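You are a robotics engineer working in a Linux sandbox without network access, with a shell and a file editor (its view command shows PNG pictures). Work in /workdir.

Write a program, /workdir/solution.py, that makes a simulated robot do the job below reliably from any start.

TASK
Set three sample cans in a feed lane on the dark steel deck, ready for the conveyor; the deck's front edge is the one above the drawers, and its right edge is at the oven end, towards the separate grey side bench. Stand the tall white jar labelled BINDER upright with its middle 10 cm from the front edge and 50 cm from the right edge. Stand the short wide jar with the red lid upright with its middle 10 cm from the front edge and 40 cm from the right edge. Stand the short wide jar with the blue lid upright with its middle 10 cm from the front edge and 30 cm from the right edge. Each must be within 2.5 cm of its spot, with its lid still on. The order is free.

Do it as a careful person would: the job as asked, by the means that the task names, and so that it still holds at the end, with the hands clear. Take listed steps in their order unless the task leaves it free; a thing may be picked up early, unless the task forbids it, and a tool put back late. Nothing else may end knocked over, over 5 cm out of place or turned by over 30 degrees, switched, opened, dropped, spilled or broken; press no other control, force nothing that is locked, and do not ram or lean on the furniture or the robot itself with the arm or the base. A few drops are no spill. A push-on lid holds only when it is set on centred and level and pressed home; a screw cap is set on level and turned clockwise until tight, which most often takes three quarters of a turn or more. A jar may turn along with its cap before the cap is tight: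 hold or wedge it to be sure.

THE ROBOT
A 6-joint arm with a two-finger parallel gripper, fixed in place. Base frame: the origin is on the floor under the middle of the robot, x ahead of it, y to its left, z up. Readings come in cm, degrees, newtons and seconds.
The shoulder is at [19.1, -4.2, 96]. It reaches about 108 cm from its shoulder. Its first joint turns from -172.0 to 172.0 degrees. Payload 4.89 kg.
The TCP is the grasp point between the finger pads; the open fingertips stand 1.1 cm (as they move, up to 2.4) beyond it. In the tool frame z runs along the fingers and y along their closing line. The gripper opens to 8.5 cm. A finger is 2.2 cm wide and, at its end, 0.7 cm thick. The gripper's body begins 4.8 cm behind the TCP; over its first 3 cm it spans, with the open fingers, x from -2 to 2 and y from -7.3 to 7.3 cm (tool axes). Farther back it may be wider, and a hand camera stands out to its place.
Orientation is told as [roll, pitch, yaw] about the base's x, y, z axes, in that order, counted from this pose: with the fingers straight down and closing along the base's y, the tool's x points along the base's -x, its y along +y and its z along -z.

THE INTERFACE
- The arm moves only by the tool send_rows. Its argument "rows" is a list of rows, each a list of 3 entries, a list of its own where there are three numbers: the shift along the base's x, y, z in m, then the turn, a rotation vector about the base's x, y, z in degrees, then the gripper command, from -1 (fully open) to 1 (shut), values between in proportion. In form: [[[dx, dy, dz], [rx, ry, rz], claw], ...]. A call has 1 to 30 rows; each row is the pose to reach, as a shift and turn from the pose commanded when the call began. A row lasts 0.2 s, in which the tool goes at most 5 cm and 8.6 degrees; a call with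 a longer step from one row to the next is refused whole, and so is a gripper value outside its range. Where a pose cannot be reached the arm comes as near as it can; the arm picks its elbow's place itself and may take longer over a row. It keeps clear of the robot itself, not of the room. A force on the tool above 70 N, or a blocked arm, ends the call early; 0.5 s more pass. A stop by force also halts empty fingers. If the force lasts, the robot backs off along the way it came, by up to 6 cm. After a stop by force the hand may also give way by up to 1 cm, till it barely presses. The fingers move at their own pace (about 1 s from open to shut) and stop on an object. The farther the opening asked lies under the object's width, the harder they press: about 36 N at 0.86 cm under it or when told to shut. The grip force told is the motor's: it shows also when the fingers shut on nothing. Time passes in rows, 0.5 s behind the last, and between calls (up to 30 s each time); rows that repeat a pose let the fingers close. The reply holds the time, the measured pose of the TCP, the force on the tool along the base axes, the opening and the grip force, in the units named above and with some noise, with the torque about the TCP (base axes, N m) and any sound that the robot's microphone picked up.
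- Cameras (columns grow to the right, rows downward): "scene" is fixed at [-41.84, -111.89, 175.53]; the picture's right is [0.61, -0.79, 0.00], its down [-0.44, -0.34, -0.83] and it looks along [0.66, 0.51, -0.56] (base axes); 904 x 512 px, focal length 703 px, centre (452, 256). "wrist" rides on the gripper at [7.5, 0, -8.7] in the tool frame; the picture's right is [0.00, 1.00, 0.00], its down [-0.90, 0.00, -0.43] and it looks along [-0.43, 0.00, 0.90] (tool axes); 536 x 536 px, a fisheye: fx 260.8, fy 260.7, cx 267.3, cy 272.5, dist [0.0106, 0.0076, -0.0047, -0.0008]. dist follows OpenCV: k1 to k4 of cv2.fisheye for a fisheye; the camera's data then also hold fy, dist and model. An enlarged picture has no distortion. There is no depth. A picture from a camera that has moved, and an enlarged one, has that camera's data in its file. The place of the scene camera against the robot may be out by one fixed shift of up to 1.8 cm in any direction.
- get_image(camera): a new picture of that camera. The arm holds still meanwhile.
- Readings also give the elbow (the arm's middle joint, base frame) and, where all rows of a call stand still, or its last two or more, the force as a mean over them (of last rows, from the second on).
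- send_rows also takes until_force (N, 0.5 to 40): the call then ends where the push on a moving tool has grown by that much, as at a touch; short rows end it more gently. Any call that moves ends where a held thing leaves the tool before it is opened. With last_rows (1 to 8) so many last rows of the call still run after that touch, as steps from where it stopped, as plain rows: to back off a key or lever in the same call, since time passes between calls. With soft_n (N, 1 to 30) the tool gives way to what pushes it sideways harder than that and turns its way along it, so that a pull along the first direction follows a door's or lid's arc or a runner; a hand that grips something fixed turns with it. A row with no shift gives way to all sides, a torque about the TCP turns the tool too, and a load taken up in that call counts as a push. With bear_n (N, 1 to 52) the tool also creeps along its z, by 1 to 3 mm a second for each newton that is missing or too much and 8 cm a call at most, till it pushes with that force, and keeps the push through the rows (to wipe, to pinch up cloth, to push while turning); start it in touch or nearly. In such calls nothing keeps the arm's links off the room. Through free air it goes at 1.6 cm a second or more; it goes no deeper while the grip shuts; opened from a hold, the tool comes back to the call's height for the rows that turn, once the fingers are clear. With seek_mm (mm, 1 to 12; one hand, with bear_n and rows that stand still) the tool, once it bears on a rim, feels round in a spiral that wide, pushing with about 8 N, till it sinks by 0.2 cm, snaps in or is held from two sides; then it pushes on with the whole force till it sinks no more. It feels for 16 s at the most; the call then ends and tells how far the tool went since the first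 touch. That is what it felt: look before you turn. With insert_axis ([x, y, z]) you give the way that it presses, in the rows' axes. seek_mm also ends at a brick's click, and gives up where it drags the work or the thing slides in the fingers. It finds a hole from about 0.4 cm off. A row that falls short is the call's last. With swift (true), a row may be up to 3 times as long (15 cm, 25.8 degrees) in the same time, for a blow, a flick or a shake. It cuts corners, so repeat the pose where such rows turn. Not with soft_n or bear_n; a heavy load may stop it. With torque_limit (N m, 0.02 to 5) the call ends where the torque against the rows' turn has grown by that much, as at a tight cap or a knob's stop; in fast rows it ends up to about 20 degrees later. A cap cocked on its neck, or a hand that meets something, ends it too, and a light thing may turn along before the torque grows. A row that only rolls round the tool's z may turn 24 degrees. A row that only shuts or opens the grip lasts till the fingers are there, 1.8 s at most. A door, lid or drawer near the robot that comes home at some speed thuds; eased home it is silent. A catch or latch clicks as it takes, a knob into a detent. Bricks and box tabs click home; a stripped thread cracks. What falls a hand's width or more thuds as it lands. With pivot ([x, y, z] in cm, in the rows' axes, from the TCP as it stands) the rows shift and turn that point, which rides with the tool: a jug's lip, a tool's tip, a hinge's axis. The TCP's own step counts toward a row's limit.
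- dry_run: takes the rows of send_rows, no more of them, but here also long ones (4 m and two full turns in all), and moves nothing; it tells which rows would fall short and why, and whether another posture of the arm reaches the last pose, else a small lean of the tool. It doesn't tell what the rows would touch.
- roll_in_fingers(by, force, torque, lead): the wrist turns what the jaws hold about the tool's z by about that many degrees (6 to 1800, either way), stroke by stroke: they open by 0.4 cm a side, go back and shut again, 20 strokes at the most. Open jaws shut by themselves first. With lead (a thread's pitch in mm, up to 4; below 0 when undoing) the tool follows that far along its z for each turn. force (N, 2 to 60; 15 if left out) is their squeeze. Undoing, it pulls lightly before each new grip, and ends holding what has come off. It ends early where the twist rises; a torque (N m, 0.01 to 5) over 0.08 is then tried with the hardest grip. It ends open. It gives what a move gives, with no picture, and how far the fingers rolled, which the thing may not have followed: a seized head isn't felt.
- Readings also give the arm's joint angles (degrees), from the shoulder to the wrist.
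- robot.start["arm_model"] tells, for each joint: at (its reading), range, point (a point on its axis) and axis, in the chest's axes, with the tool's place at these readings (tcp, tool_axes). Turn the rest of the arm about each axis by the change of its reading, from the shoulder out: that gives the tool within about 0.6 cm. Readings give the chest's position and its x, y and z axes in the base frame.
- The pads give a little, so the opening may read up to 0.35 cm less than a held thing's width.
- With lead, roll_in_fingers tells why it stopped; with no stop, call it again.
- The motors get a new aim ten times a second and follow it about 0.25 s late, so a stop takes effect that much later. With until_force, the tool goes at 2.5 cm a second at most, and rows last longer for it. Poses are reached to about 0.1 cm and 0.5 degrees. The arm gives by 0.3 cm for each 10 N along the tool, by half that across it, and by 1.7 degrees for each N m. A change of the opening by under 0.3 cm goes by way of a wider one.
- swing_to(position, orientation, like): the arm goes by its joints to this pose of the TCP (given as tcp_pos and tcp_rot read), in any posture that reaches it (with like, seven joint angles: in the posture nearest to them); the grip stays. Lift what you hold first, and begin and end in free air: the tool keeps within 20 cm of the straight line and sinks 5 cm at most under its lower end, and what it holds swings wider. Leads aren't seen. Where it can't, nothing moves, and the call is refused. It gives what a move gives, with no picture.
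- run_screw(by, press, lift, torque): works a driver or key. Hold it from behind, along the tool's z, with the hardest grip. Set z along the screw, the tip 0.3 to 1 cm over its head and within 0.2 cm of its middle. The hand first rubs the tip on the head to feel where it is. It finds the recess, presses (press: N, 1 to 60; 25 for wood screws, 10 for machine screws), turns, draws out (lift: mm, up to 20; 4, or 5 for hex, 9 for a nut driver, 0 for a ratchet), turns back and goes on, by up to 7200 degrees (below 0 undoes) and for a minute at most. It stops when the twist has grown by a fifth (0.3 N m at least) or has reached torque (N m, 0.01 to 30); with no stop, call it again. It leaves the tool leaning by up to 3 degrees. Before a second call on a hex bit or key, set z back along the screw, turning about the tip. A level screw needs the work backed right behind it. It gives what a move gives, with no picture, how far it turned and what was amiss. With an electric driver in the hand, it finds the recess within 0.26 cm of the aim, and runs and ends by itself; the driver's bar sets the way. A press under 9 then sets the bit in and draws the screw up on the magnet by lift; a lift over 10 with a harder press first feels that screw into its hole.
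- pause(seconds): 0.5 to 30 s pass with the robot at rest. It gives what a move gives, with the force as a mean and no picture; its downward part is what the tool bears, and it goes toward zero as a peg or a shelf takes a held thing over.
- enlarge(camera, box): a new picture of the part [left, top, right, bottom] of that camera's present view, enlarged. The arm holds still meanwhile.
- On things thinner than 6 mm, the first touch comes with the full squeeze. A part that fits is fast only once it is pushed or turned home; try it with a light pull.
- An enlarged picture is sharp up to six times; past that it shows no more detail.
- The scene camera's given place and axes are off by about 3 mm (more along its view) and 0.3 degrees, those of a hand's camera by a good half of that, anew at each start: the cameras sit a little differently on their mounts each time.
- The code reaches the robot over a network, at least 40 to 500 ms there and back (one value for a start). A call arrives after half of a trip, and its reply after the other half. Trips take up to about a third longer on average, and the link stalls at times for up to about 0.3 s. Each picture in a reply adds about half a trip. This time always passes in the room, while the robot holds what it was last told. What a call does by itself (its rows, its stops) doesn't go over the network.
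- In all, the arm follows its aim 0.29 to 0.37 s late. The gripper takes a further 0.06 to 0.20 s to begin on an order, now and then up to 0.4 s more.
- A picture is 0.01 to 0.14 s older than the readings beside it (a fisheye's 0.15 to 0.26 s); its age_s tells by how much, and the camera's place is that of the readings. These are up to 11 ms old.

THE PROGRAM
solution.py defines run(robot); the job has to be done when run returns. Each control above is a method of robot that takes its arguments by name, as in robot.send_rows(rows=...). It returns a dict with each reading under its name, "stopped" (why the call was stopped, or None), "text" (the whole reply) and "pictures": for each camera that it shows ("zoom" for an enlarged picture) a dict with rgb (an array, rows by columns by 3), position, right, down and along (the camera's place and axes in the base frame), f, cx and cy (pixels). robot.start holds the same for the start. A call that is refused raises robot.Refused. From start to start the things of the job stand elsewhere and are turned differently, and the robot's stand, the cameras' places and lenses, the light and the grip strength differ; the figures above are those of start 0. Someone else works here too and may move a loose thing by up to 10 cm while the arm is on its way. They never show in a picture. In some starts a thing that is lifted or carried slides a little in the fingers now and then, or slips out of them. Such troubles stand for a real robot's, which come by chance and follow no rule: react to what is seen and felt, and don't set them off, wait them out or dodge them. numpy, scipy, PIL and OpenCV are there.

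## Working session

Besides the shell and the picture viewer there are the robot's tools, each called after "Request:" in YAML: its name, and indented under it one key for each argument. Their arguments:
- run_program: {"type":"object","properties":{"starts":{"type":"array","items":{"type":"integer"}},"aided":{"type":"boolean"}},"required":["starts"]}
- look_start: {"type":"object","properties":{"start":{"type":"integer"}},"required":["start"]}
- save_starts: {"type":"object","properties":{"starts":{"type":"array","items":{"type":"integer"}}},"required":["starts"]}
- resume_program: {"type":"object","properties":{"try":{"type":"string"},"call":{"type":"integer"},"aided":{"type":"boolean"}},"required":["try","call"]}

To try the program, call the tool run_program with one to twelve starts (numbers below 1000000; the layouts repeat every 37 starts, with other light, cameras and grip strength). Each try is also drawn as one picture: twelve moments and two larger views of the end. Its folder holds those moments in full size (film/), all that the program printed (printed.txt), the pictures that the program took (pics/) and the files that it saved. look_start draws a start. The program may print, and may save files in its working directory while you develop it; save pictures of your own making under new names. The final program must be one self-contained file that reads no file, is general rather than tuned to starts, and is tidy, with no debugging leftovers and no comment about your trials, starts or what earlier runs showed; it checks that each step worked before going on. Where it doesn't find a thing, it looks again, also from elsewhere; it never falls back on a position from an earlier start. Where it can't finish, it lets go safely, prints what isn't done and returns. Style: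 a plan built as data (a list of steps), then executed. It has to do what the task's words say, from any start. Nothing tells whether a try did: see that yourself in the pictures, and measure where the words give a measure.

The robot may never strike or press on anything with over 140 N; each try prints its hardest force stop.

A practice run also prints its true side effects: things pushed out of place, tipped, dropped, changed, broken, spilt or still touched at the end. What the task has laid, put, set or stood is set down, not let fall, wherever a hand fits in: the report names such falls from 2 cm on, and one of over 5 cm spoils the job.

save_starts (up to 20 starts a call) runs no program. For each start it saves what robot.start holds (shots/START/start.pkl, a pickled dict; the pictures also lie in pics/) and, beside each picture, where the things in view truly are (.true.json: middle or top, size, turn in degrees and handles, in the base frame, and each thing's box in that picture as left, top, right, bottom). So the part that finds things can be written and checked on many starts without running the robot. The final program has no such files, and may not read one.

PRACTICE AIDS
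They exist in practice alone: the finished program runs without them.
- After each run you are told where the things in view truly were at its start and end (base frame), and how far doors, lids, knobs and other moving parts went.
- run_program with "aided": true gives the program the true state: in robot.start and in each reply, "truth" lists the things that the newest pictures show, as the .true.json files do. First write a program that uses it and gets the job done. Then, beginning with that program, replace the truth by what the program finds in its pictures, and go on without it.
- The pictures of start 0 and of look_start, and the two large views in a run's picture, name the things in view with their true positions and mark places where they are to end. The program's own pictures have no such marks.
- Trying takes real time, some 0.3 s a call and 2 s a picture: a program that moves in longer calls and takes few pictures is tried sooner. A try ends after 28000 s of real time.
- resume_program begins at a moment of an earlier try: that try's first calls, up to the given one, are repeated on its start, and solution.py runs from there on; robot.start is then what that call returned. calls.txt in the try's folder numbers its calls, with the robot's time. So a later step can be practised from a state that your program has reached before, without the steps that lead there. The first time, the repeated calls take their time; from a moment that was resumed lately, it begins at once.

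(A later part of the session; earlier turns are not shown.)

```bash
cd /workdir/dev; cat p1_head.py p2_vision.py
```

```text
"""Stand three sample jars in a feed lane on the deck.

The hand camera measures the deck's front and right edges and finds each jar by
fitting its outline. Lengths are in cm, angles in degrees, forces in newtons.
"""
from dataclasses import dataclass
from itertools import combinations

import cv2
import numpy as np
from scipy.ndimage import distance_transform_edt, gaussian_filter1d, map_coordinates
from scipy.spatial.transform import Rotation

UP = np.array([0.0, 0.0, 1.0])

# The bench. Places on it are given from its front edge and from its right edge.
DECK_Z = 80.0
FIXTURES = (((46, 150.5), (68, 200)), ((38, 0), (120, 50)))    # corners of the dosing station and of the oven
PASSAGE = ((60, 92), (28, 76))                                 # from the back to the front, past the tall things
SPARE_PLACE = (16, 72)                                         # bare deck, for a jar that has to wait or be turned


@dataclass(frozen=True)
class Grip:
    height: float        # of the TCP over the jar's foot
    width: float         # of the jar there
    opening: float       # of the fingers as they close in
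    leans: tuple         # of the fingers from straight down; more lean reaches farther
    cost: float = 0.0


@dataclass(frozen=True)
class Jar:
    name: str
    colour: str          # the colour it is recognised by
    height: float
    radius: float        # at its widest
    parts: tuple         # the parts of that colour, each as (height, radius) rings
    grips: tuple


LID = (((5.2, 2.8), (6.5, 2.8)),)
BODY_AND_CAP = (((0.0, 2.8), (0.4, 3.0), (9.8, 3.0), (11.4, 2.3)), ((11.7, 2.55), (13.5, 2.55)))
# A deep grip where there is room, a high and narrow one where the jar stands close to something.
SHORT_GRIPS = (Grip(4.4, 5.6, 7.4, (20, 30)), Grip(6.2, 5.6, 6.5, (20, 30), cost=4))
TALL_GRIPS = (Grip(9.8, 6.0, 7.8, (42, 50, 58)), Grip(13.0, 5.1, 5.9, (42, 50, 58), cost=4))
BLUE = Jar("jar with the blue lid", "blue", 6.5, 2.8, LID, SHORT_GRIPS)
RED = Jar("jar with the red lid", "red", 6.5, 2.8, LID, SHORT_GRIPS)
WHITE = Jar("BINDER jar", "white", 13.5, 3.0, BODY_AND_CAP, TALL_GRIPS)

# Each jar's spot, from the front edge and from the right edge. The farthest comes first,
# so that the leaning hand never has to reach over a jar that already stands in the lane.
SPOTS = {BLUE: (10, 30), RED: (10, 40), WHITE: (10, 50)}

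PLAN = [
    ("measure_deck",),
    *[("stand_on_spot", jar) for jar in SPOTS],
    ("check_lane",),
]


class Trouble(Exception):
    """A step did not work out."""


# ---------------------------------------------------------------- geometry

def unit(v):
    return v / (np.linalg.norm(v, axis=-1, keepdims=True) + 1e-9)


def level(azimuth):
    """Horizontal unit vector(s) of that azimuth."""
    a = np.radians(azimuth)
    return np.stack([np.cos(a), np.sin(a), np.zeros_like(a)], -1)


def azimuth_of(v):
    return np.degrees(np.arctan2(v[1], v[0]))


def nearest_turn(angle, to):
    """The angle, give or take full turns, that lies nearest to another."""
    return to + (angle - to + 180) % 360 - 180


def across(v):
    """Two unit vectors square to v and to each other."""
    first = unit(np.cross(v, np.eye(3)[np.argmin(np.abs(v))]))
    return first, np.cross(v, first)


def project(pic, points):
    """Pixels of base-frame points, for a pinhole or a fisheye picture."""
    d = np.asarray(points, float) - pic["position"]
    x, y, z = d @ pic["right"], d @ pic["down"], d @ pic["along"]
    if pic.get("model") == "fisheye":
        r = np.hypot(x, y) + 1e-9
        t = np.arctan2(r, z)
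        scale = t * (1 + sum(k * t ** (2 * i + 2) for i, k in enumerate(pic["dist"]))) / r
        scale = np.where(t < 1.1, scale, 1e3)
    else:
        scale = 1 / np.maximum(z, 1e-3)
    return np.stack([pic["cx"] + pic["f"] * scale * x,
                     pic["cy"] + pic.get("fy", pic["f"]) * scale * y], -1)


def sample(image, pic, points):
    """Values of a float image at base-frame points; NaN outside the picture."""
    uv = np.clip(project(pic, points), -9, 9999).astype(np.float32)
    flat = uv.reshape(-1, 2)
    rows = np.vstack([flat, np.zeros((-len(flat) % 128, 2), np.float32)]).reshape(-1, 128, 2)
    values = cv2.remap(image, rows, None, cv2.INTER_LINEAR, borderValue=(np.nan,) * 4)
    return values.reshape(-1, *image.shape[2:])[:len(flat)].reshape(uv.shape[:-1] + image.shape[2:])


def climb(score, start, steps, rounds=4):
    """Pattern search for the maximum of score, halving the steps each round."""
    best, steps = np.array(start, float), np.array(steps, float)
    value = score(best)
    for _ in range(rounds):
        for _ in range(12):
            trials = [best + sign * move for move in np.diag(steps) for sign in (1, -1)]
            values = [score(trial) for trial in trials]
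            if max(values) <= value:
                break
            best, value = trials[int(np.argmax(values))], max(values)
        steps /= 2
    return best


# ---------------------------------------------------------------- finding the jars

@dataclass
class Sighting:
    middle: np.ndarray
    axis: np.ndarray     # from the foot to the lid
    score: float         # 1 for a perfect match of outline and colour

    @property
    def upright(self):
        return self.axis[2] > 0.9


class JarView:
    """One picture, read for one jar."""

    def __init__(self, pic, jar):
        self.pic, self.jar = pic, jar
        rgb = cv2.GaussianBlur(pic["rgb"].astype(np.float32), (0, 0), 0.6)
        r, g, b = rgb[..., 0], rgb[..., 1], rgb[..., 2]
        if jar.colour == "white":
            light = np.log(rgb.min(-1) + 10)
            self.contrast = light / 0.45
            self.fill = np.clip((light - np.percentile(light, 99.7) + 0.85) / 0.4, 0, 1)
        else:
            lead, full = (r - np.maximum(g, b), 0.25) if jar.colour == "red" else (b - np.maximum(r, g), 0.2)
            self.contrast = np.maximum(lead / (r + g + b + 30) / full, 0)
            self.fill = np.minimum(self.contrast, 1)

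    def outline(self, middle, axis):
        """Points round the coloured parts' silhouette, their outward normals, and inner points."""
        eye = self.pic["position"]
        distance = np.linalg.norm(middle - eye)
        ray = (middle - eye) / distance
        plane = np.array(across(ray))
        a = np.linspace(0, 2 * np.pi, 32, endpoint=False)
        circle = np.c_[np.cos(a), np.sin(a)] @ np.array(across(axis))
        hulls = []
        for part in self.jar.parts:
            d = np.vstack([middle + (h - self.jar.height / 2) * axis + r * circle for h, r in part]) - eye
            flat = d @ plane.T * (distance / np.maximum(d @ ray, 0.5))[:, None]
            hulls.append(cv2.convexHull(flat.astype(np.float32))[:, 0])
        rim, normals, inner = [], [], []
        for hull in hulls:
            edges = np.roll(hull, -1, 0) - hull
            lengths = np.linalg.norm(edges, axis=1)
            ends = np.cumsum(lengths)
            along = np.linspace(0, ends[-1], max(int(ends[-1] / 0.4), 8), endpoint=False)
            i = np.searchsorted(ends, along, side="right")
            points = hull[i] + edges[i] * (1 - (ends[i] - along) / lengths[i])[:, None]
            free = np.ones(len(points), bool)
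            for other in (h for h in hulls if h is not hull):
                free &= [cv2.pointPolygonTest(other, p, True) < -0.3 for p in points.tolist()]
            rim.append(points[free])
            normals.append(unit(edges[i][free, ::-1] * [1, -1]))
            inner += [share * points + (1 - share) * points.mean(0) for share in (0.3, 0.7)]
        return (middle + np.vstack(rim) @ plane, np.vstack(normals) @ plane,
                middle + np.vstack(inner) @ plane)

    def match(self, middle, axis, band):
        """How well the picture shows the jar so; the outline may be off by less than band."""
        rim, normals, inner = self.outline(middle, axis)
        if len(rim) == 0:
            return 0.0
        offsets = band * np.array([-1, -0.6, -0.2, 0.2, 0.6, 1])[:, None, None]
        values = sample(self.contrast, self.pic, rim + offsets * normals)
        steps = np.clip(np.nan_to_num(values[:3] - values[:2:-1]), 0, 1)
        fill = np.nan_to_num(sample(self.fill, self.pic, inner)).mean()
        return float(np.average(steps.mean(1), weights=[2, 2, 1]) * fill)

    def fit(self, pose, start, steps):
        """The best sighting near start; pose maps the parameters to (middle, axis)."""
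        pixel = np.linalg.norm(pose(start)[0] - self.pic["position"]) / self.pic["f"]
        fine = max(0.25, 3 * pixel)
        rough = climb(lambda p: self.match(*pose(p), max(1.0, fine)), start, steps, 2)
        best = climb(lambda p: self.match(*pose(p), fine), rough, np.array(steps) / 4, 3)
        return Sighting(*pose(best), self.match(*pose(best), fine))

    def rough_scores(self, middles, axis):
        """Colour on the jar less colour beside it, for many places at once."""
        heights = [h for part in self.jar.parts for h, _ in part]
        count = int(np.ptp(heights) / 2) + 1
        stations = min(heights) + np.ptp(heights) * (np.arange(count) + 0.5) / count
        centres = middles[:, None] + (stations - self.jar.height / 2)[:, None] * axis
        side = self.jar.radius * unit(np.cross(axis, middles - self.pic["position"]))[:, None]
        on, left, right = (
            np.mean([np.nan_to_num(sample(self.fill, self.pic, centres + k * side), nan=unseen)
                     for k in shares], (0, 2))
            for shares, unseen in (((-0.65, 0, 0.65), 0), ((-1.4,), 1), ((1.4,), 1)))
        return on - 0.4 * (left + right)

    def search(self, places, lying=False, tries=8):
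        """The best sighting of the jar standing (or lying) at one of the (x, y) places."""
        z = DECK_Z + (self.jar.radius if lying else self.jar.height / 2)
        headings = np.arange(0, 360, 20.0) if lying else [0.0]
        middles = np.c_[places, np.full(len(places), z)]

        def pose(p):
            return np.array([p[0], p[1], z]), level(p[2]) if lying else UP

        scores = np.array([self.rough_scores(middles, pose([0, 0, h])[1]) for h in headings])
        best = Sighting(middles[0], UP, 0.0)
        for _ in range(tries):
            h, i = np.unravel_index(np.argmax(scores), scores.shape)
            if scores[h, i] < 0.2:
                break
            free = 3 if lying else 2
            found = self.fit(pose, [*places[i], headings[h]][:free], [0.8, 0.8, 12][:free])
            best = max(best, found, key=lambda s: s.score)
            alike = np.cos(np.radians(np.subtract(headings, headings[h]))) > 0.7
            scores[np.ix_(alike, np.linalg.norm(places - places[i], axis=1) < 2.5)] = 0
        return best


def grid(centre, half, step=1.0):
    """(x, y) places in a rectangle round centre."""
    half = np.broadcast_to(half, 2)
    axes = [c + np.arange(-h, h + step / 2, step) for c, h in zip(centre, half)]
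    return np.stack(np.meshgrid(*axes), -1).reshape(-1, 2)
```

```bash
cd /workdir/dev; cat p3_deck.py p4_arm.py
```

```text
# ---------------------------------------------------------------- finding the deck

@dataclass
class Deck:
    corner: np.ndarray   # where the front and right edges meet
    inward: np.ndarray   # square to the front edge

    @property
    def leftward(self):
        return np.cross(UP, self.inward)

    def point(self, from_front, from_right, height=0.0):
        return self.corner + from_front * self.inward + from_right * self.leftward + height * UP

    def distances(self, points):
        """From the front edge and from the right edge."""
        return (points - self.corner) @ np.array([self.inward, self.leftward]).T

    def places(self, from_front, from_right):
        """A grid of (x, y) places over these ranges of distance from the two edges."""
        spans = np.array([from_front, from_right], float)
        cells = grid(spans.mean(1), np.ptp(spans, axis=1) / 2)
        return (self.corner + cells @ np.array([self.inward, self.leftward]))[:, :2]


def first_edge(pic, start, outward, width, reach, blur):
    """Going over the deck from start, the first sharp, straight step across the way; or None."""
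    step = blur / 3
    distances = np.arange(0, reach, step)
    lanes = np.linspace(-width / 2, width / 2, 25)
    points = start + lanes[:, None, None] * np.cross(UP, outward) + distances[:, None] * outward
    light = sample(np.log(pic["rgb"].astype(np.float32) + 10), pic, points)
    fine, broad = (gaussian_filter1d(light, sigma, axis=1, order=1) for sigma in (3, 9))
    sharpness = np.nan_to_num(np.linalg.norm(np.median(fine - broad, axis=0), axis=-1))
    over = np.flatnonzero(sharpness > 0.008)
    if len(over) == 0:
        return None
    near = slice(over[0], over[0] + 16)
    slope = np.nan_to_num(np.linalg.norm(np.median(fine, axis=0), axis=-1))
    return start + distances[near][np.argmax(slope[near])] * outward


def straight_run(points, least):
    """The largest set of points on one line that runs roughly along y; None if under least."""
    best = []
    for a, b in combinations(points, 2):
        direction = unit(b - a)
        if abs(direction[1]) > 0.97:
            on_line = [p for p in points if abs(np.cross(p - a, direction)[2]) < 0.5]
            best = max(best, on_line, key=len)
    return np.array(best) if len(best) >= least else None


def front_edge_points(pic):
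    """Points of the front edge, from a picture taken over the deck's front strip."""
    x, y, _ = pic["position"]
    found = (first_edge(pic, np.array([x + 2, y - ahead, DECK_Z]), level(180), 7, 30, 0.3)
             for ahead in range(0, 36, 5))
    return [p for p in found if p is not None]


def right_edge_point(pic, start, inward, reach):
    """A point of the right edge, going along the deck from a start on its front edge; or None."""
    rightward = np.cross(inward, UP)
    found = [first_edge(pic, start + d * inward, rightward, 4, reach, 0.15) for d in (4, 6.5, 9, 11.5, 14)]
    found = np.array([p for p in found if p is not None])
    if len(found) < 3:
        return None
    offsets = found @ rightward
    agreeing = found[np.abs(offsets - np.median(offsets)) < 0.6]
    return agreeing.mean(0) if len(agreeing) >= 3 else None


# ---------------------------------------------------------------- the arm

FINGERS_DOWN = np.diag([-1.0, 1.0, -1.0])
FULL_OPENING = 8.5
TRAVEL_Z = DECK_Z + 24   # the empty hand is over everything loose from here up


@dataclass
class Pose:
    """A hand pose with a level closing line: the fingers lean from straight down towards azimuth."""
    position: np.ndarray
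    azimuth: float
    lean: float

    @property
    def axes(self):
        turn = Rotation.from_euler("yz", [-self.lean, self.azimuth], degrees=True)
        return turn.as_matrix() @ FINGERS_DOWN

    def shifted(self, shift):
        return Pose(self.position + shift, self.azimuth, self.lean)

    def backed(self, distance):
        return self.shifted(-distance * self.axes[:, 2])

    def at_height(self, z):
        return self.shifted((z - self.position[2]) * UP)

    def as_array(self):
        return np.r_[self.position, self.azimuth, self.lean]


class Arm:
    def __init__(self, robot):
        self.robot = robot
        self.reading = robot.start
        self.claw = -1.0
        model = robot.start["arm_model"]
        base, shoulder, _, elbow, wrist1, wrist2, wrist3 = np.array(model["point"], float)
        hinge, _, _, _, wrist2_axis, wrist3_axis = np.array(model["axis"], float)[1:]
        self.base = base + robot.start["chest position"]
        self.side_offset = (wrist2 - base) @ hinge
        self.span = sum(np.linalg.norm(np.cross(link, hinge)) for link in (elbow - shoulder, wrist1 - elbow))
        self.wrist_offset = abs((wrist3 - wrist2) @ wrist2_axis)
        self.hand_length = abs((model["tcp"] - wrist2) @ wrist3_axis)

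    @property
    def position(self):
        return np.array(self.reading["tcp_pos"], float)

    @property
    def axes(self):
        return Rotation.from_euler("xyz", self.reading["tcp_rot"], degrees=True).as_matrix() @ FINGERS_DOWN

    @property
    def pose(self):
        closing, fingers = self.axes[:, 1], self.axes[:, 2]
        azimuth = nearest_turn(azimuth_of(closing) - 90, self.bearing(self.position))
        return Pose(self.position, azimuth, np.degrees(np.arctan2(fingers @ level(azimuth), -fingers[2])))

    @property
    def opening(self):
        return self.reading["gripper_width"]

    def bearing(self, point):
        """The azimuth of a point, seen from the arm's first axis."""
        return azimuth_of(point - self.base)

    def reaches(self, pose):
        fingers = pose.axes[:, 2]
        wrist = pose.position - self.hand_length * fingers - self.base
        radius = np.hypot(*wrist[:2])
        if radius < 24:
            return False
        heading = azimuth_of(wrist) - np.degrees(np.arcsin(self.side_offset / radius))
        hinge = level(heading + 90)
        forearm_end = wrist - self.wrist_offset * unit(np.cross(fingers, hinge))
        return np.linalg.norm(np.cross(forearm_end, hinge)) < self.span - 0.25 and abs(pose.azimuth - heading) < 160

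    def move(self, *poses, speed=20.0, touch=None):
        """Go through the poses, easing in and out; False if the move was stopped or fell short."""
        knots = np.array([p.as_array() for p in (self.pose, *poses)])
        legs = np.diff(knots, axis=0)
        rows = np.maximum(np.linalg.norm(legs[:, :3], axis=1) / (0.2 * speed),
                          np.linalg.norm(legs[:, 3:], axis=1) / 7)
        marks = np.r_[0, np.cumsum(rows + 1e-6)]
        count = int(np.ceil(marks[-1])) + (0 if touch else 2)
        pace = np.ones(count) if touch else np.minimum(np.minimum(np.arange(count), np.arange(count)[::-1]) + 1, 3)
        progress = np.cumsum(pace) / pace.sum() * marks[-1]
        track = np.array([np.interp(progress, marks, column) for column in knots.T]).T
        track = [Pose(row[:3], row[3], row[4]) for row in track]
        options = {"until_force": touch} if touch else {}
        for part in np.array_split(np.arange(count), -(-count // 30)):
            self.reading = self.robot.send_rows(rows=[self.row(track[i]) for i in part], **options)
            if self.reading["stopped"] or np.linalg.norm(track[part[-1]].position - self.position) > 1.5:
                return False
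        return True

    def row(self, pose):
        turn = Rotation.from_matrix(pose.axes @ self.axes.T).as_rotvec(degrees=True)
        return [((pose.position - self.position) / 100).tolist(), turn.tolist(), self.claw]

    def travel(self, pose):
        """Take the empty hand up, over and down to a pose."""
        here = self.pose
        way = []
        if np.linalg.norm(pose.position[:2] - here.position[:2]) > 4 or abs(pose.azimuth - here.azimuth) > 15:
            way = [self.raised(p) for p in (here, pose) if p.position[2] < TRAVEL_Z]
        if not self.move(*way, pose):
            raise Trouble(f"the arm did not get through: {self.reading['stopped'] or 'it fell short'}")

    def raised(self, pose):
        """The pose at travelling height, drawn in as far as the arm's reach asks."""
        for back in range(0, 21, 2):
            high = pose.at_height(TRAVEL_Z).shifted(-back * level(self.bearing(pose.position)))
            if self.reaches(high):
                break
        return high

    def set_opening(self, width):
        self.claw = float(np.clip(1 - 2 * width / FULL_OPENING, -1, 1))
        self.reading = self.robot.send_rows(rows=[[[0, 0, 0], [0, 0, 0], self.claw]] * 3)

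    def picture(self, camera="wrist"):
        return self.robot.get_image(camera=camera)["pictures"][camera]

    def close_up(self, camera, pic, points):
        """An enlarged picture of the part of pic that shows these points."""
        height, width = pic["rgb"].shape[:2]
        uv = np.clip(project(pic, points), 0, [width, height])
        size = np.clip(np.ptp(uv, axis=0).max() + 16, 90, height)
        corner = np.clip((uv.min(0) + uv.max(0) - size) / 2, 0, [width - size, height - size])
        box = [int(v) for v in (*corner, *(corner + size))]
        return self.robot.enlarge(camera=camera, box=box)["pictures"]["zoom"]
```

```bash
cd /workdir/dev; cat p5_task.py
```

```text
# ---------------------------------------------------------------- room for the hand

def swept_points(pose, opening):
    """Points on the outside of the fingers and the hand camera, over the last of their way to pose."""
    flanks = ((1.9, 0.7), (0.5, 0.75), (-1.0, 0.9), (-2.0, 1.6), (-3.2, 2.6), (-4.8, 3.1), (-6.5, 3.1))
    fingers = [(x, side * (opening / 2 + out), z) for z, out in flanks for x in (-1.1, 0, 1.1) for side in (-1, 1)]
    camera = [(x, y, z) for x, z in ((6, -8), (8, -8.5), (10, -9.5)) for y in (-2, 0, 2)]
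    points = np.vstack([np.array(fingers + camera) - back * UP for back in (0, 2.5, 5)])
    return pose.position + points @ pose.axes.T


class Surroundings:
    """The bare deck round a jar: in each direction it ends at the first edge that a picture shows."""
    HALF, CELL = 16.0, 0.2

    def __init__(self, pic, jar, seen):
        self.centre = seen.middle[:2]
        size = round(2 * self.HALF / self.CELL) + 1
        cells = grid(self.centre, self.HALF, self.CELL).reshape(size, size, 2)
        floor = np.dstack([cells, np.full((size, size), DECK_Z)])
        light = np.nan_to_num(sample(np.log(pic["rgb"].astype(np.float32) + 10), pic, floor), nan=2.3)
        light = cv2.GaussianBlur(cv2.medianBlur(light, 5), (0, 0), 0.8)
        edges = np.hypot(*np.gradient(light, self.CELL, axis=(0, 1))).max(-1) > 0.33

        a = np.linspace(0, 2 * np.pi, 24, endpoint=False)
        ring = (jar.radius + 0.6) * np.c_[np.cos(a), np.sin(a)] @ np.array(across(seen.axis))
        solid = np.vstack([seen.middle + end * (jar.height / 2 + 0.5) * seen.axis + ring for end in (-1, 1)])
        own = np.zeros(pic["rgb"].shape[:2], np.float32)
        cv2.fillConvexPoly(own, cv2.convexHull(project(pic, solid).round().astype(np.int32)), 1)
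        edges &= ~(sample(own, pic, floor) > 0.5)

        offsets = cells - self.centre
        radius = np.linalg.norm(offsets, axis=-1)
        sector = (np.degrees(np.arctan2(offsets[..., 1], offsets[..., 0])) // 5).astype(int) % 72
        bare = np.full(72, np.inf)
        np.minimum.at(bare, sector[edges], radius[edges] + self.CELL)
        taken = radius >= bare[sector]
        self.distance = self.CELL * (distance_transform_edt(~taken) - distance_transform_edt(taken))

    def clearance(self, points):
        """How far the deck is bare round the places under these points; below zero over a thing."""
        index = (points[:, :2] - self.centre + self.HALF) / self.CELL
        return map_coordinates(self.distance, index.T[::-1], order=1, mode="nearest")

    def ways_out(self, azimuth, radius):
        """Level shifts, roughly towards azimuth; first those that keep the jar clearest of its neighbours."""
        def drawback(turn):
            track = self.centre + np.outer([2, 4, 6, 8], level(azimuth + turn)[:2])
            return abs(turn) / 100 - np.minimum(self.clearance(track), radius + 2.5).mean()

        return [8 * level(azimuth + turn) for turn in sorted(range(-50, 51, 10), key=drawback)]


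# ---------------------------------------------------------------- the job

SURE = 0.55              # match score from which a sighting counts
ON_SPOT = 1.3            # a jar seen farther than this from its spot is set again
CARRY_HEIGHT = 8.0       # of a jar's foot, over the loose things on the deck
STANDOFF = 10.0          # from where the hand closes in on a jar
WRIST_ROOM = 7.0         # between the hand's axis and a fixture
TIPPING_LEAN = -50       # a lying jar taken with this lean is upright a quarter turn later
ATTEMPTS = 8


@dataclass
class Hold:
    grip: Grip
    pose: Pose
    cost: float          # how awkward it is


class Job:
    def __init__(self, robot):
        self.arm = Arm(robot)
        self.deck = None
        self.known = {}          # the latest sighting of each jar
        self.done = set()
        self.held = None         # the grip on the jar in the hand

    # -- the deck

    def measure_deck(self):
        """Find the front edge, then the right edge; each must agree between two viewpoints."""
        front = self.find_front_edge()
        right = []
        for inside, y, z, azimuth, lean in ((10, -62, 32, -88, 20), (8, -80, 40, -88, 25), (14, -72, 44, -95, 25),
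                                            (4, -78, 34, -80, 25), (12, -84, 28, -90, 25)):
            self.arm.travel(Pose(np.array([front[:, 0].mean() + inside, y, DECK_Z + z]), azimuth, lean))
            pic = self.arm.picture()
            run = straight_run([*front, *front_edge_points(pic)], len(front) + 3)
            if run is None:
                continue
            front = run
            slope, x0 = np.polyfit(front[:, 1], front[:, 0], 1)
            inward = unit(np.array([1, -slope, 0]))
            near, far = (np.array([x0 + slope * v, v, DECK_Z]) for v in pic["position"][1] - np.array([22, 80]))
            zoom = self.arm.close_up("wrist", pic, [near, far, near + 17 * inward, far + 17 * inward])
            point = right_edge_point(zoom, near, inward, np.linalg.norm(far - near))
            if point is None:
                continue
            for earlier in right:
                if abs(np.cross(inward, point - earlier)[2]) < 1.0:
                    point = (2 * point + earlier) / 3
                    self.deck = Deck(point - ((point - near) @ inward) * inward, inward)
                    return
            right.append(point)
        raise Trouble("the deck's right edge was not found")

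    def find_front_edge(self):
        for x, y in ((42, -30), (48, -22), (36, -42)):
            self.arm.travel(Pose(np.array([x, y, DECK_Z + 32]), -45, 0))
            run = straight_run(front_edge_points(self.arm.picture()), 5)
            if run is not None:
                return run
        raise Trouble("the deck's front edge was not found")

    def spot(self, jar):
        return self.deck.point(*SPOTS[jar])

    def fits(self, pose):
        """Whether the arm reaches the pose, and can back off from it, clear of the fixtures."""
        spine = np.linspace(pose.position, pose.backed(self.arm.hand_length + STANDOFF).position, 15)
        places = self.deck.distances(spine)
        gaps = [np.linalg.norm(places - np.clip(places, *corners), axis=1) for corners in FIXTURES]
        return np.min(gaps) > WRIST_ROOM and self.arm.reaches(pose)

    # -- looking for jars

    def viewpoint(self, from_front, from_right, height, turn, lean):
        position = self.deck.point(from_front, from_right, height)
        return Pose(position, self.arm.bearing(position) + turn, lean)

    def lane_view(self, turn=55):
        return self.viewpoint(4, 53, 25, turn, 12)

    def viewpoints(self, jar):
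        """Poses that between them show the deck, the likeliest for this jar first."""
        front = [self.viewpoint(21, 82, 28, -5, 8), self.lane_view(), self.viewpoint(22, 62, 30, -10, 10)]
        back = [self.viewpoint(56, 122, 33, 0, 36), self.viewpoint(56, 102, 33, 0, 36),
                self.viewpoint(56, 136, 33, 5, 36), self.viewpoint(36, 112, 34, 0, 5)]
        return back + front if jar is WHITE else front + back

    def sight(self, jar, pic, places):
        """The jar as the picture shows it at one of the places; None if it is not there."""
        view = JarView(pic, jar)
        seen = view.search(places)
        if seen.score < 0.7:
            seen = max(seen, view.search(places, lying=True), key=lambda s: s.score)
        return seen if seen.score >= SURE else None

    def look_closely(self, jar, seen):
        """Look at the jar from nearby and above; gives the new sighting and the picture."""
        for lean, back in ((0, -4), (10, 0), (20, 4), (30, 8), (40, 12), (45, 16), (50, 20)):
            for turn in (0, 10, -10, 20, -20, 35, -35):
                azimuth = self.arm.bearing(seen.middle) + turn
                pose = Pose(seen.middle - back * level(azimuth), azimuth, lean).at_height(TRAVEL_Z + 2)
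                if self.fits(pose):
                    self.arm.travel(pose)
                    pic = self.arm.picture()
                    return self.sight(jar, pic, grid(seen.middle[:2], 14)), pic
        return None, None

    def hints(self, jar):
        """Rough sightings of the jar: the latest one, then new ones from one viewpoint after another."""
        if jar in self.known:
            yield self.known.pop(jar)
        places = self.deck.places((2, 112), (4, 165))
        for pose in self.viewpoints(jar):
            self.arm.travel(pose)
            yield self.sight(jar, self.arm.picture(), places)
        yield self.sight(jar, self.arm.picture("scene"), places)

    def find(self, jar):
        """Where the jar is now, and what stands round it."""
        for hint in self.hints(jar):
            if hint is not None:
                seen, pic = self.look_closely(jar, hint)
                if seen is not None:
                    self.known[jar] = seen
                    return seen, Surroundings(pic, jar, seen)
        raise Trouble(f"the {jar.name} was not found")

    # -- choosing how to hold a jar

    def crowding(self, jar, points):
        """How deep these points come into the room of the other jars."""
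        depth = 0.0
        for other, seen in self.known.items():
            if other is not jar:
                along = (points - seen.middle) @ seen.axis
                aside = np.linalg.norm(np.cross(points - seen.middle, seen.axis), axis=1)
                gap = np.maximum(np.abs(along) - other.height / 2, aside - other.radius)
                depth = max(depth, 1.0 - gap.min())
        return depth

    def holds(self, jar, grip, poses):
        """Holds for those of the (pose, cost) pairs from which the jar can be lifted."""
        return [Hold(grip, pose, cost + 20 * self.crowding(jar, swept_points(pose, grip.opening)))
                for pose, cost in poses if self.fits(pose) and self.fits(pose.shifted(CARRY_HEIGHT * UP))]

    def upright_holds(self, jar, foot, grip, leans):
        return self.holds(jar, grip, [
            (Pose(foot + grip.height * UP, self.arm.bearing(foot) + turn, lean),
             grip.cost + (turn / 45) ** 2 + 0.5 * rank)
            for rank, lean in enumerate(leans) for turn in range(-90, 91, 5)])

    def lying_holds(self, jar, seen):
        """One hold from which a lying jar can be tipped upright, and others that serve to turn it first."""
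        grip = jar.grips[0]
        position = seen.middle + (grip.height - jar.height / 2) * seen.axis
        return self.holds(jar, grip, [
            (Pose(position, nearest_turn(azimuth_of(seen.axis) + flip, self.arm.bearing(position)), lean), cost)
            for flip, lean, cost in ((0, TIPPING_LEAN, 0), (0, 0, 5), (180, 0, 5), (0, 35, 7), (180, 35, 7))])

    def choose_hold(self, jar, seen, room, failed):
        """The hold that keeps the hand clearest of what stands round the jar."""
        def drawback(hold):
            points = swept_points(hold.pose, hold.grip.opening)
            lowness = np.clip((DECK_Z + jar.height + 0.5 - points[:, 2]) / 2, 0, 1)
            overlap = np.max(lowness * np.clip(0.6 - room.clearance(points), 0, 2))
            repeats = sum(hold.grip is other.grip and hold.pose.axes[:, 2] @ other.pose.axes[:, 2] > 0.95
                          and abs(hold.pose.azimuth - other.pose.azimuth) < 12 for other in failed)
            return hold.cost + 10 * overlap + 8 * repeats

        if seen.upright:
            foot = seen.middle - jar.height / 2 * UP
            options = [hold for grip in jar.grips for hold in self.upright_holds(jar, foot, grip, grip.leans)]
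        else:
            options = self.lying_holds(jar, seen)
        if not options:
            raise Trouble(f"the {jar.name} is out of reach")
        return min(options, key=drawback)

    def standing_pose(self, jar, foot, grip, lean):
        """The hand's pose when the jar that it holds stands on foot."""
        options = self.upright_holds(jar, foot, grip, [lean])
        if not options:
            raise Trouble(f"the place for the {jar.name} is out of reach")
        return min(options, key=lambda hold: hold.cost).pose

    def destination(self, jar, seen, hold):
        """Where this hold takes the jar: to its spot, or lying to the spare place with its lid inward."""
        if seen.upright:
            return self.standing_pose(jar, self.spot(jar), hold.grip, hold.pose.lean)
        if hold.pose.lean == TIPPING_LEAN:
            return self.standing_pose(jar, self.spot(jar), hold.grip, TIPPING_LEAN + 90)
        azimuth = hold.pose.azimuth - azimuth_of(seen.axis) + azimuth_of(self.deck.inward)
        place = self.deck.point(*SPARE_PLACE, jar.radius)
        return Pose(place, nearest_turn(azimuth, self.arm.bearing(place)), hold.pose.lean)

    # -- picking and placing

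    def holding(self):
        """Whether the shut fingers are still kept apart by a jar."""
        return self.held is not None and 3.5 < self.arm.opening < 6.6

    def close_in(self, jar, hold):
        """Bring the open fingers round the jar, looking again on the way; False if that fails."""
        self.arm.travel(hold.pose.backed(STANDOFF))
        self.arm.set_opening(hold.grip.opening)
        for stages in ((6.0,), (5.5, 0.0)):
            before = self.known[jar]
            seen = self.sight(jar, self.arm.picture(), grid(before.middle[:2], 4))
            if seen is None or seen.axis @ before.axis < 0.96 or np.linalg.norm(seen.middle - before.middle) > 1.5:
                return False
            self.known[jar] = seen
            hold.pose = hold.pose.shifted(seen.middle - before.middle)
            if not self.arm.move(*map(hold.pose.backed, stages), speed=2.5, touch=6):
                return False
        return True

    def withdraw(self):
        """Back the open hand off along its fingers."""
        here = self.arm.pose
        if here.position[2] < TRAVEL_Z - 4:
            self.arm.move(here.backed(STANDOFF), speed=10)

    def pick(self, jar, hold):
        """Take the jar; False if the hand stays empty, and then it is clear."""
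        if self.close_in(jar, hold):
            self.arm.set_opening(0)
            if abs(self.arm.opening - hold.grip.width + 0.2) < 0.8:
                self.held = hold.grip
                return True
            self.arm.set_opening(hold.grip.opening)
        self.withdraw()
        return False

    def carry(self, jar, hold, room, target):
        """Lift the jar and take it over target; False if it was lost or stopped on the way."""
        top = max(hold.pose.position[2], target.position[2]) + CARRY_HEIGHT
        lifted = hold.pose.shifted(CARRY_HEIGHT * UP)
        outward = azimuth_of(-self.deck.inward)
        clear = (lifted.shifted(shift).at_height(top) for shift in room.ways_out(outward, jar.radius))
        way = []
        from_front = self.deck.distances(lifted.position)[0]
        if from_front > 22:
            way = [next(filter(self.fits, clear), lifted)]
            way += [self.viewpoint(*place, top - DECK_Z, 0, target.lean) for place in PASSAGE if from_front > place[0] + 5]
        return (self.arm.move(lifted, speed=6) and self.holding()
                and self.arm.move(*way, target.at_height(top), speed=15) and self.holding())

    def lower(self, z):
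        """Go down until something bears the jar; gives how far over z the hand is then."""
        self.arm.move(self.arm.pose.at_height(z - 1.2), speed=2, touch=4)
        return self.arm.position[2] - z

    def let_go(self):
        self.arm.set_opening(self.held.width + 2.2)
        self.held = None
        self.withdraw()

    def set_down(self, jar, target):
        """Set the jar down under the hand; if something is in its way there, on the spare place."""
        taken = self.holding() and self.lower(target.position[2]) > 4.5 and self.holding()
        if taken:
            spare = self.viewpoint(*SPARE_PLACE, target.position[2] - DECK_Z + CARRY_HEIGHT, 0, target.lean)
            self.arm.move(self.arm.pose.at_height(spare.position[2] + 2), spare, speed=10)
            self.lower(target.position[2])
        self.known[jar] = Sighting(self.arm.pose.at_height(DECK_Z + jar.height / 2).position, UP, 0)
        self.let_go()
        if taken:
            raise Trouble(f"something stands where the {jar.name} is to go")

    def make_safe(self):
        """Set down whatever is in the hand and bring the hand up."""
        if self.holding():
            self.lower(DECK_Z + 3.5)
        if self.held is not None:
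            self.let_go()
        self.arm.move(self.arm.raised(self.arm.pose), speed=10)

    # -- the steps

    def is_on_spot(self, jar, seen):
        return seen.upright and np.linalg.norm((seen.middle - self.spot(jar))[:2]) < ON_SPOT

    def inspect_lane(self, jars):
        """Look at the lane and note which of these jars stand on their spots."""
        self.done -= set(jars)
        for turn in (55, 30, 80):
            self.arm.travel(self.lane_view(turn))
            pic = self.arm.picture()
            for jar in jars:
                seen = self.sight(jar, pic, grid(self.spot(jar)[:2], 14))
                if seen is not None:
                    self.known[jar] = seen
                    jars = [other for other in jars if other is not jar]
                    if self.is_on_spot(jar, seen):
                        self.done.add(jar)
            if not jars:
                return

    def stand_on_spot(self, jar):
        """Bring the jar to its spot; gives whether it had to be touched for that."""
        failed = []
        for attempt in range(ATTEMPTS):
            seen, room = self.find(jar)
            if self.is_on_spot(jar, seen):
                self.done.add(jar)
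                return attempt > 0
            hold = self.choose_hold(jar, seen, room, failed)
            target = self.destination(jar, seen, hold)
            if not self.pick(jar, hold):
                failed.append(hold)
                continue
            arrived = self.carry(jar, hold, room, target)
            if not arrived and self.holding():
                failed.append(hold)
            self.set_down(jar, target)
            if arrived and np.linalg.norm((target.position - self.spot(jar))[:2]) < ON_SPOT:
                self.inspect_lane([jar])
                if jar in self.done:
                    return True
        raise Trouble(f"the {jar.name} could not be stood on its spot")

    def check_lane(self):
        """See that all jars still stand on their spots, and put right any that do not."""
        for _ in range(3):
            self.inspect_lane(list(SPOTS))
            if not any([self.attempt("stand_on_spot", jar) for jar in SPOTS if jar not in self.done]):
                return
        self.inspect_lane(list(SPOTS))

    def attempt(self, step, *arguments):
        """Run one step; if it goes wrong, say so and leave the hand empty and clear."""
        try:
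            return getattr(self, step)(*arguments)
        except (Trouble, self.arm.robot.Refused) as trouble:
            print(f"{step}: {trouble}")
            self.make_safe()
            return False


def run(robot):
    job = Job(robot)
    for step in PLAN:
        job.attempt(*step)
        if job.deck is None:
            break
    for jar in SPOTS:
        print(f"The {jar.name} {'stands' if jar in job.done else 'does NOT stand'} on its spot.")
```

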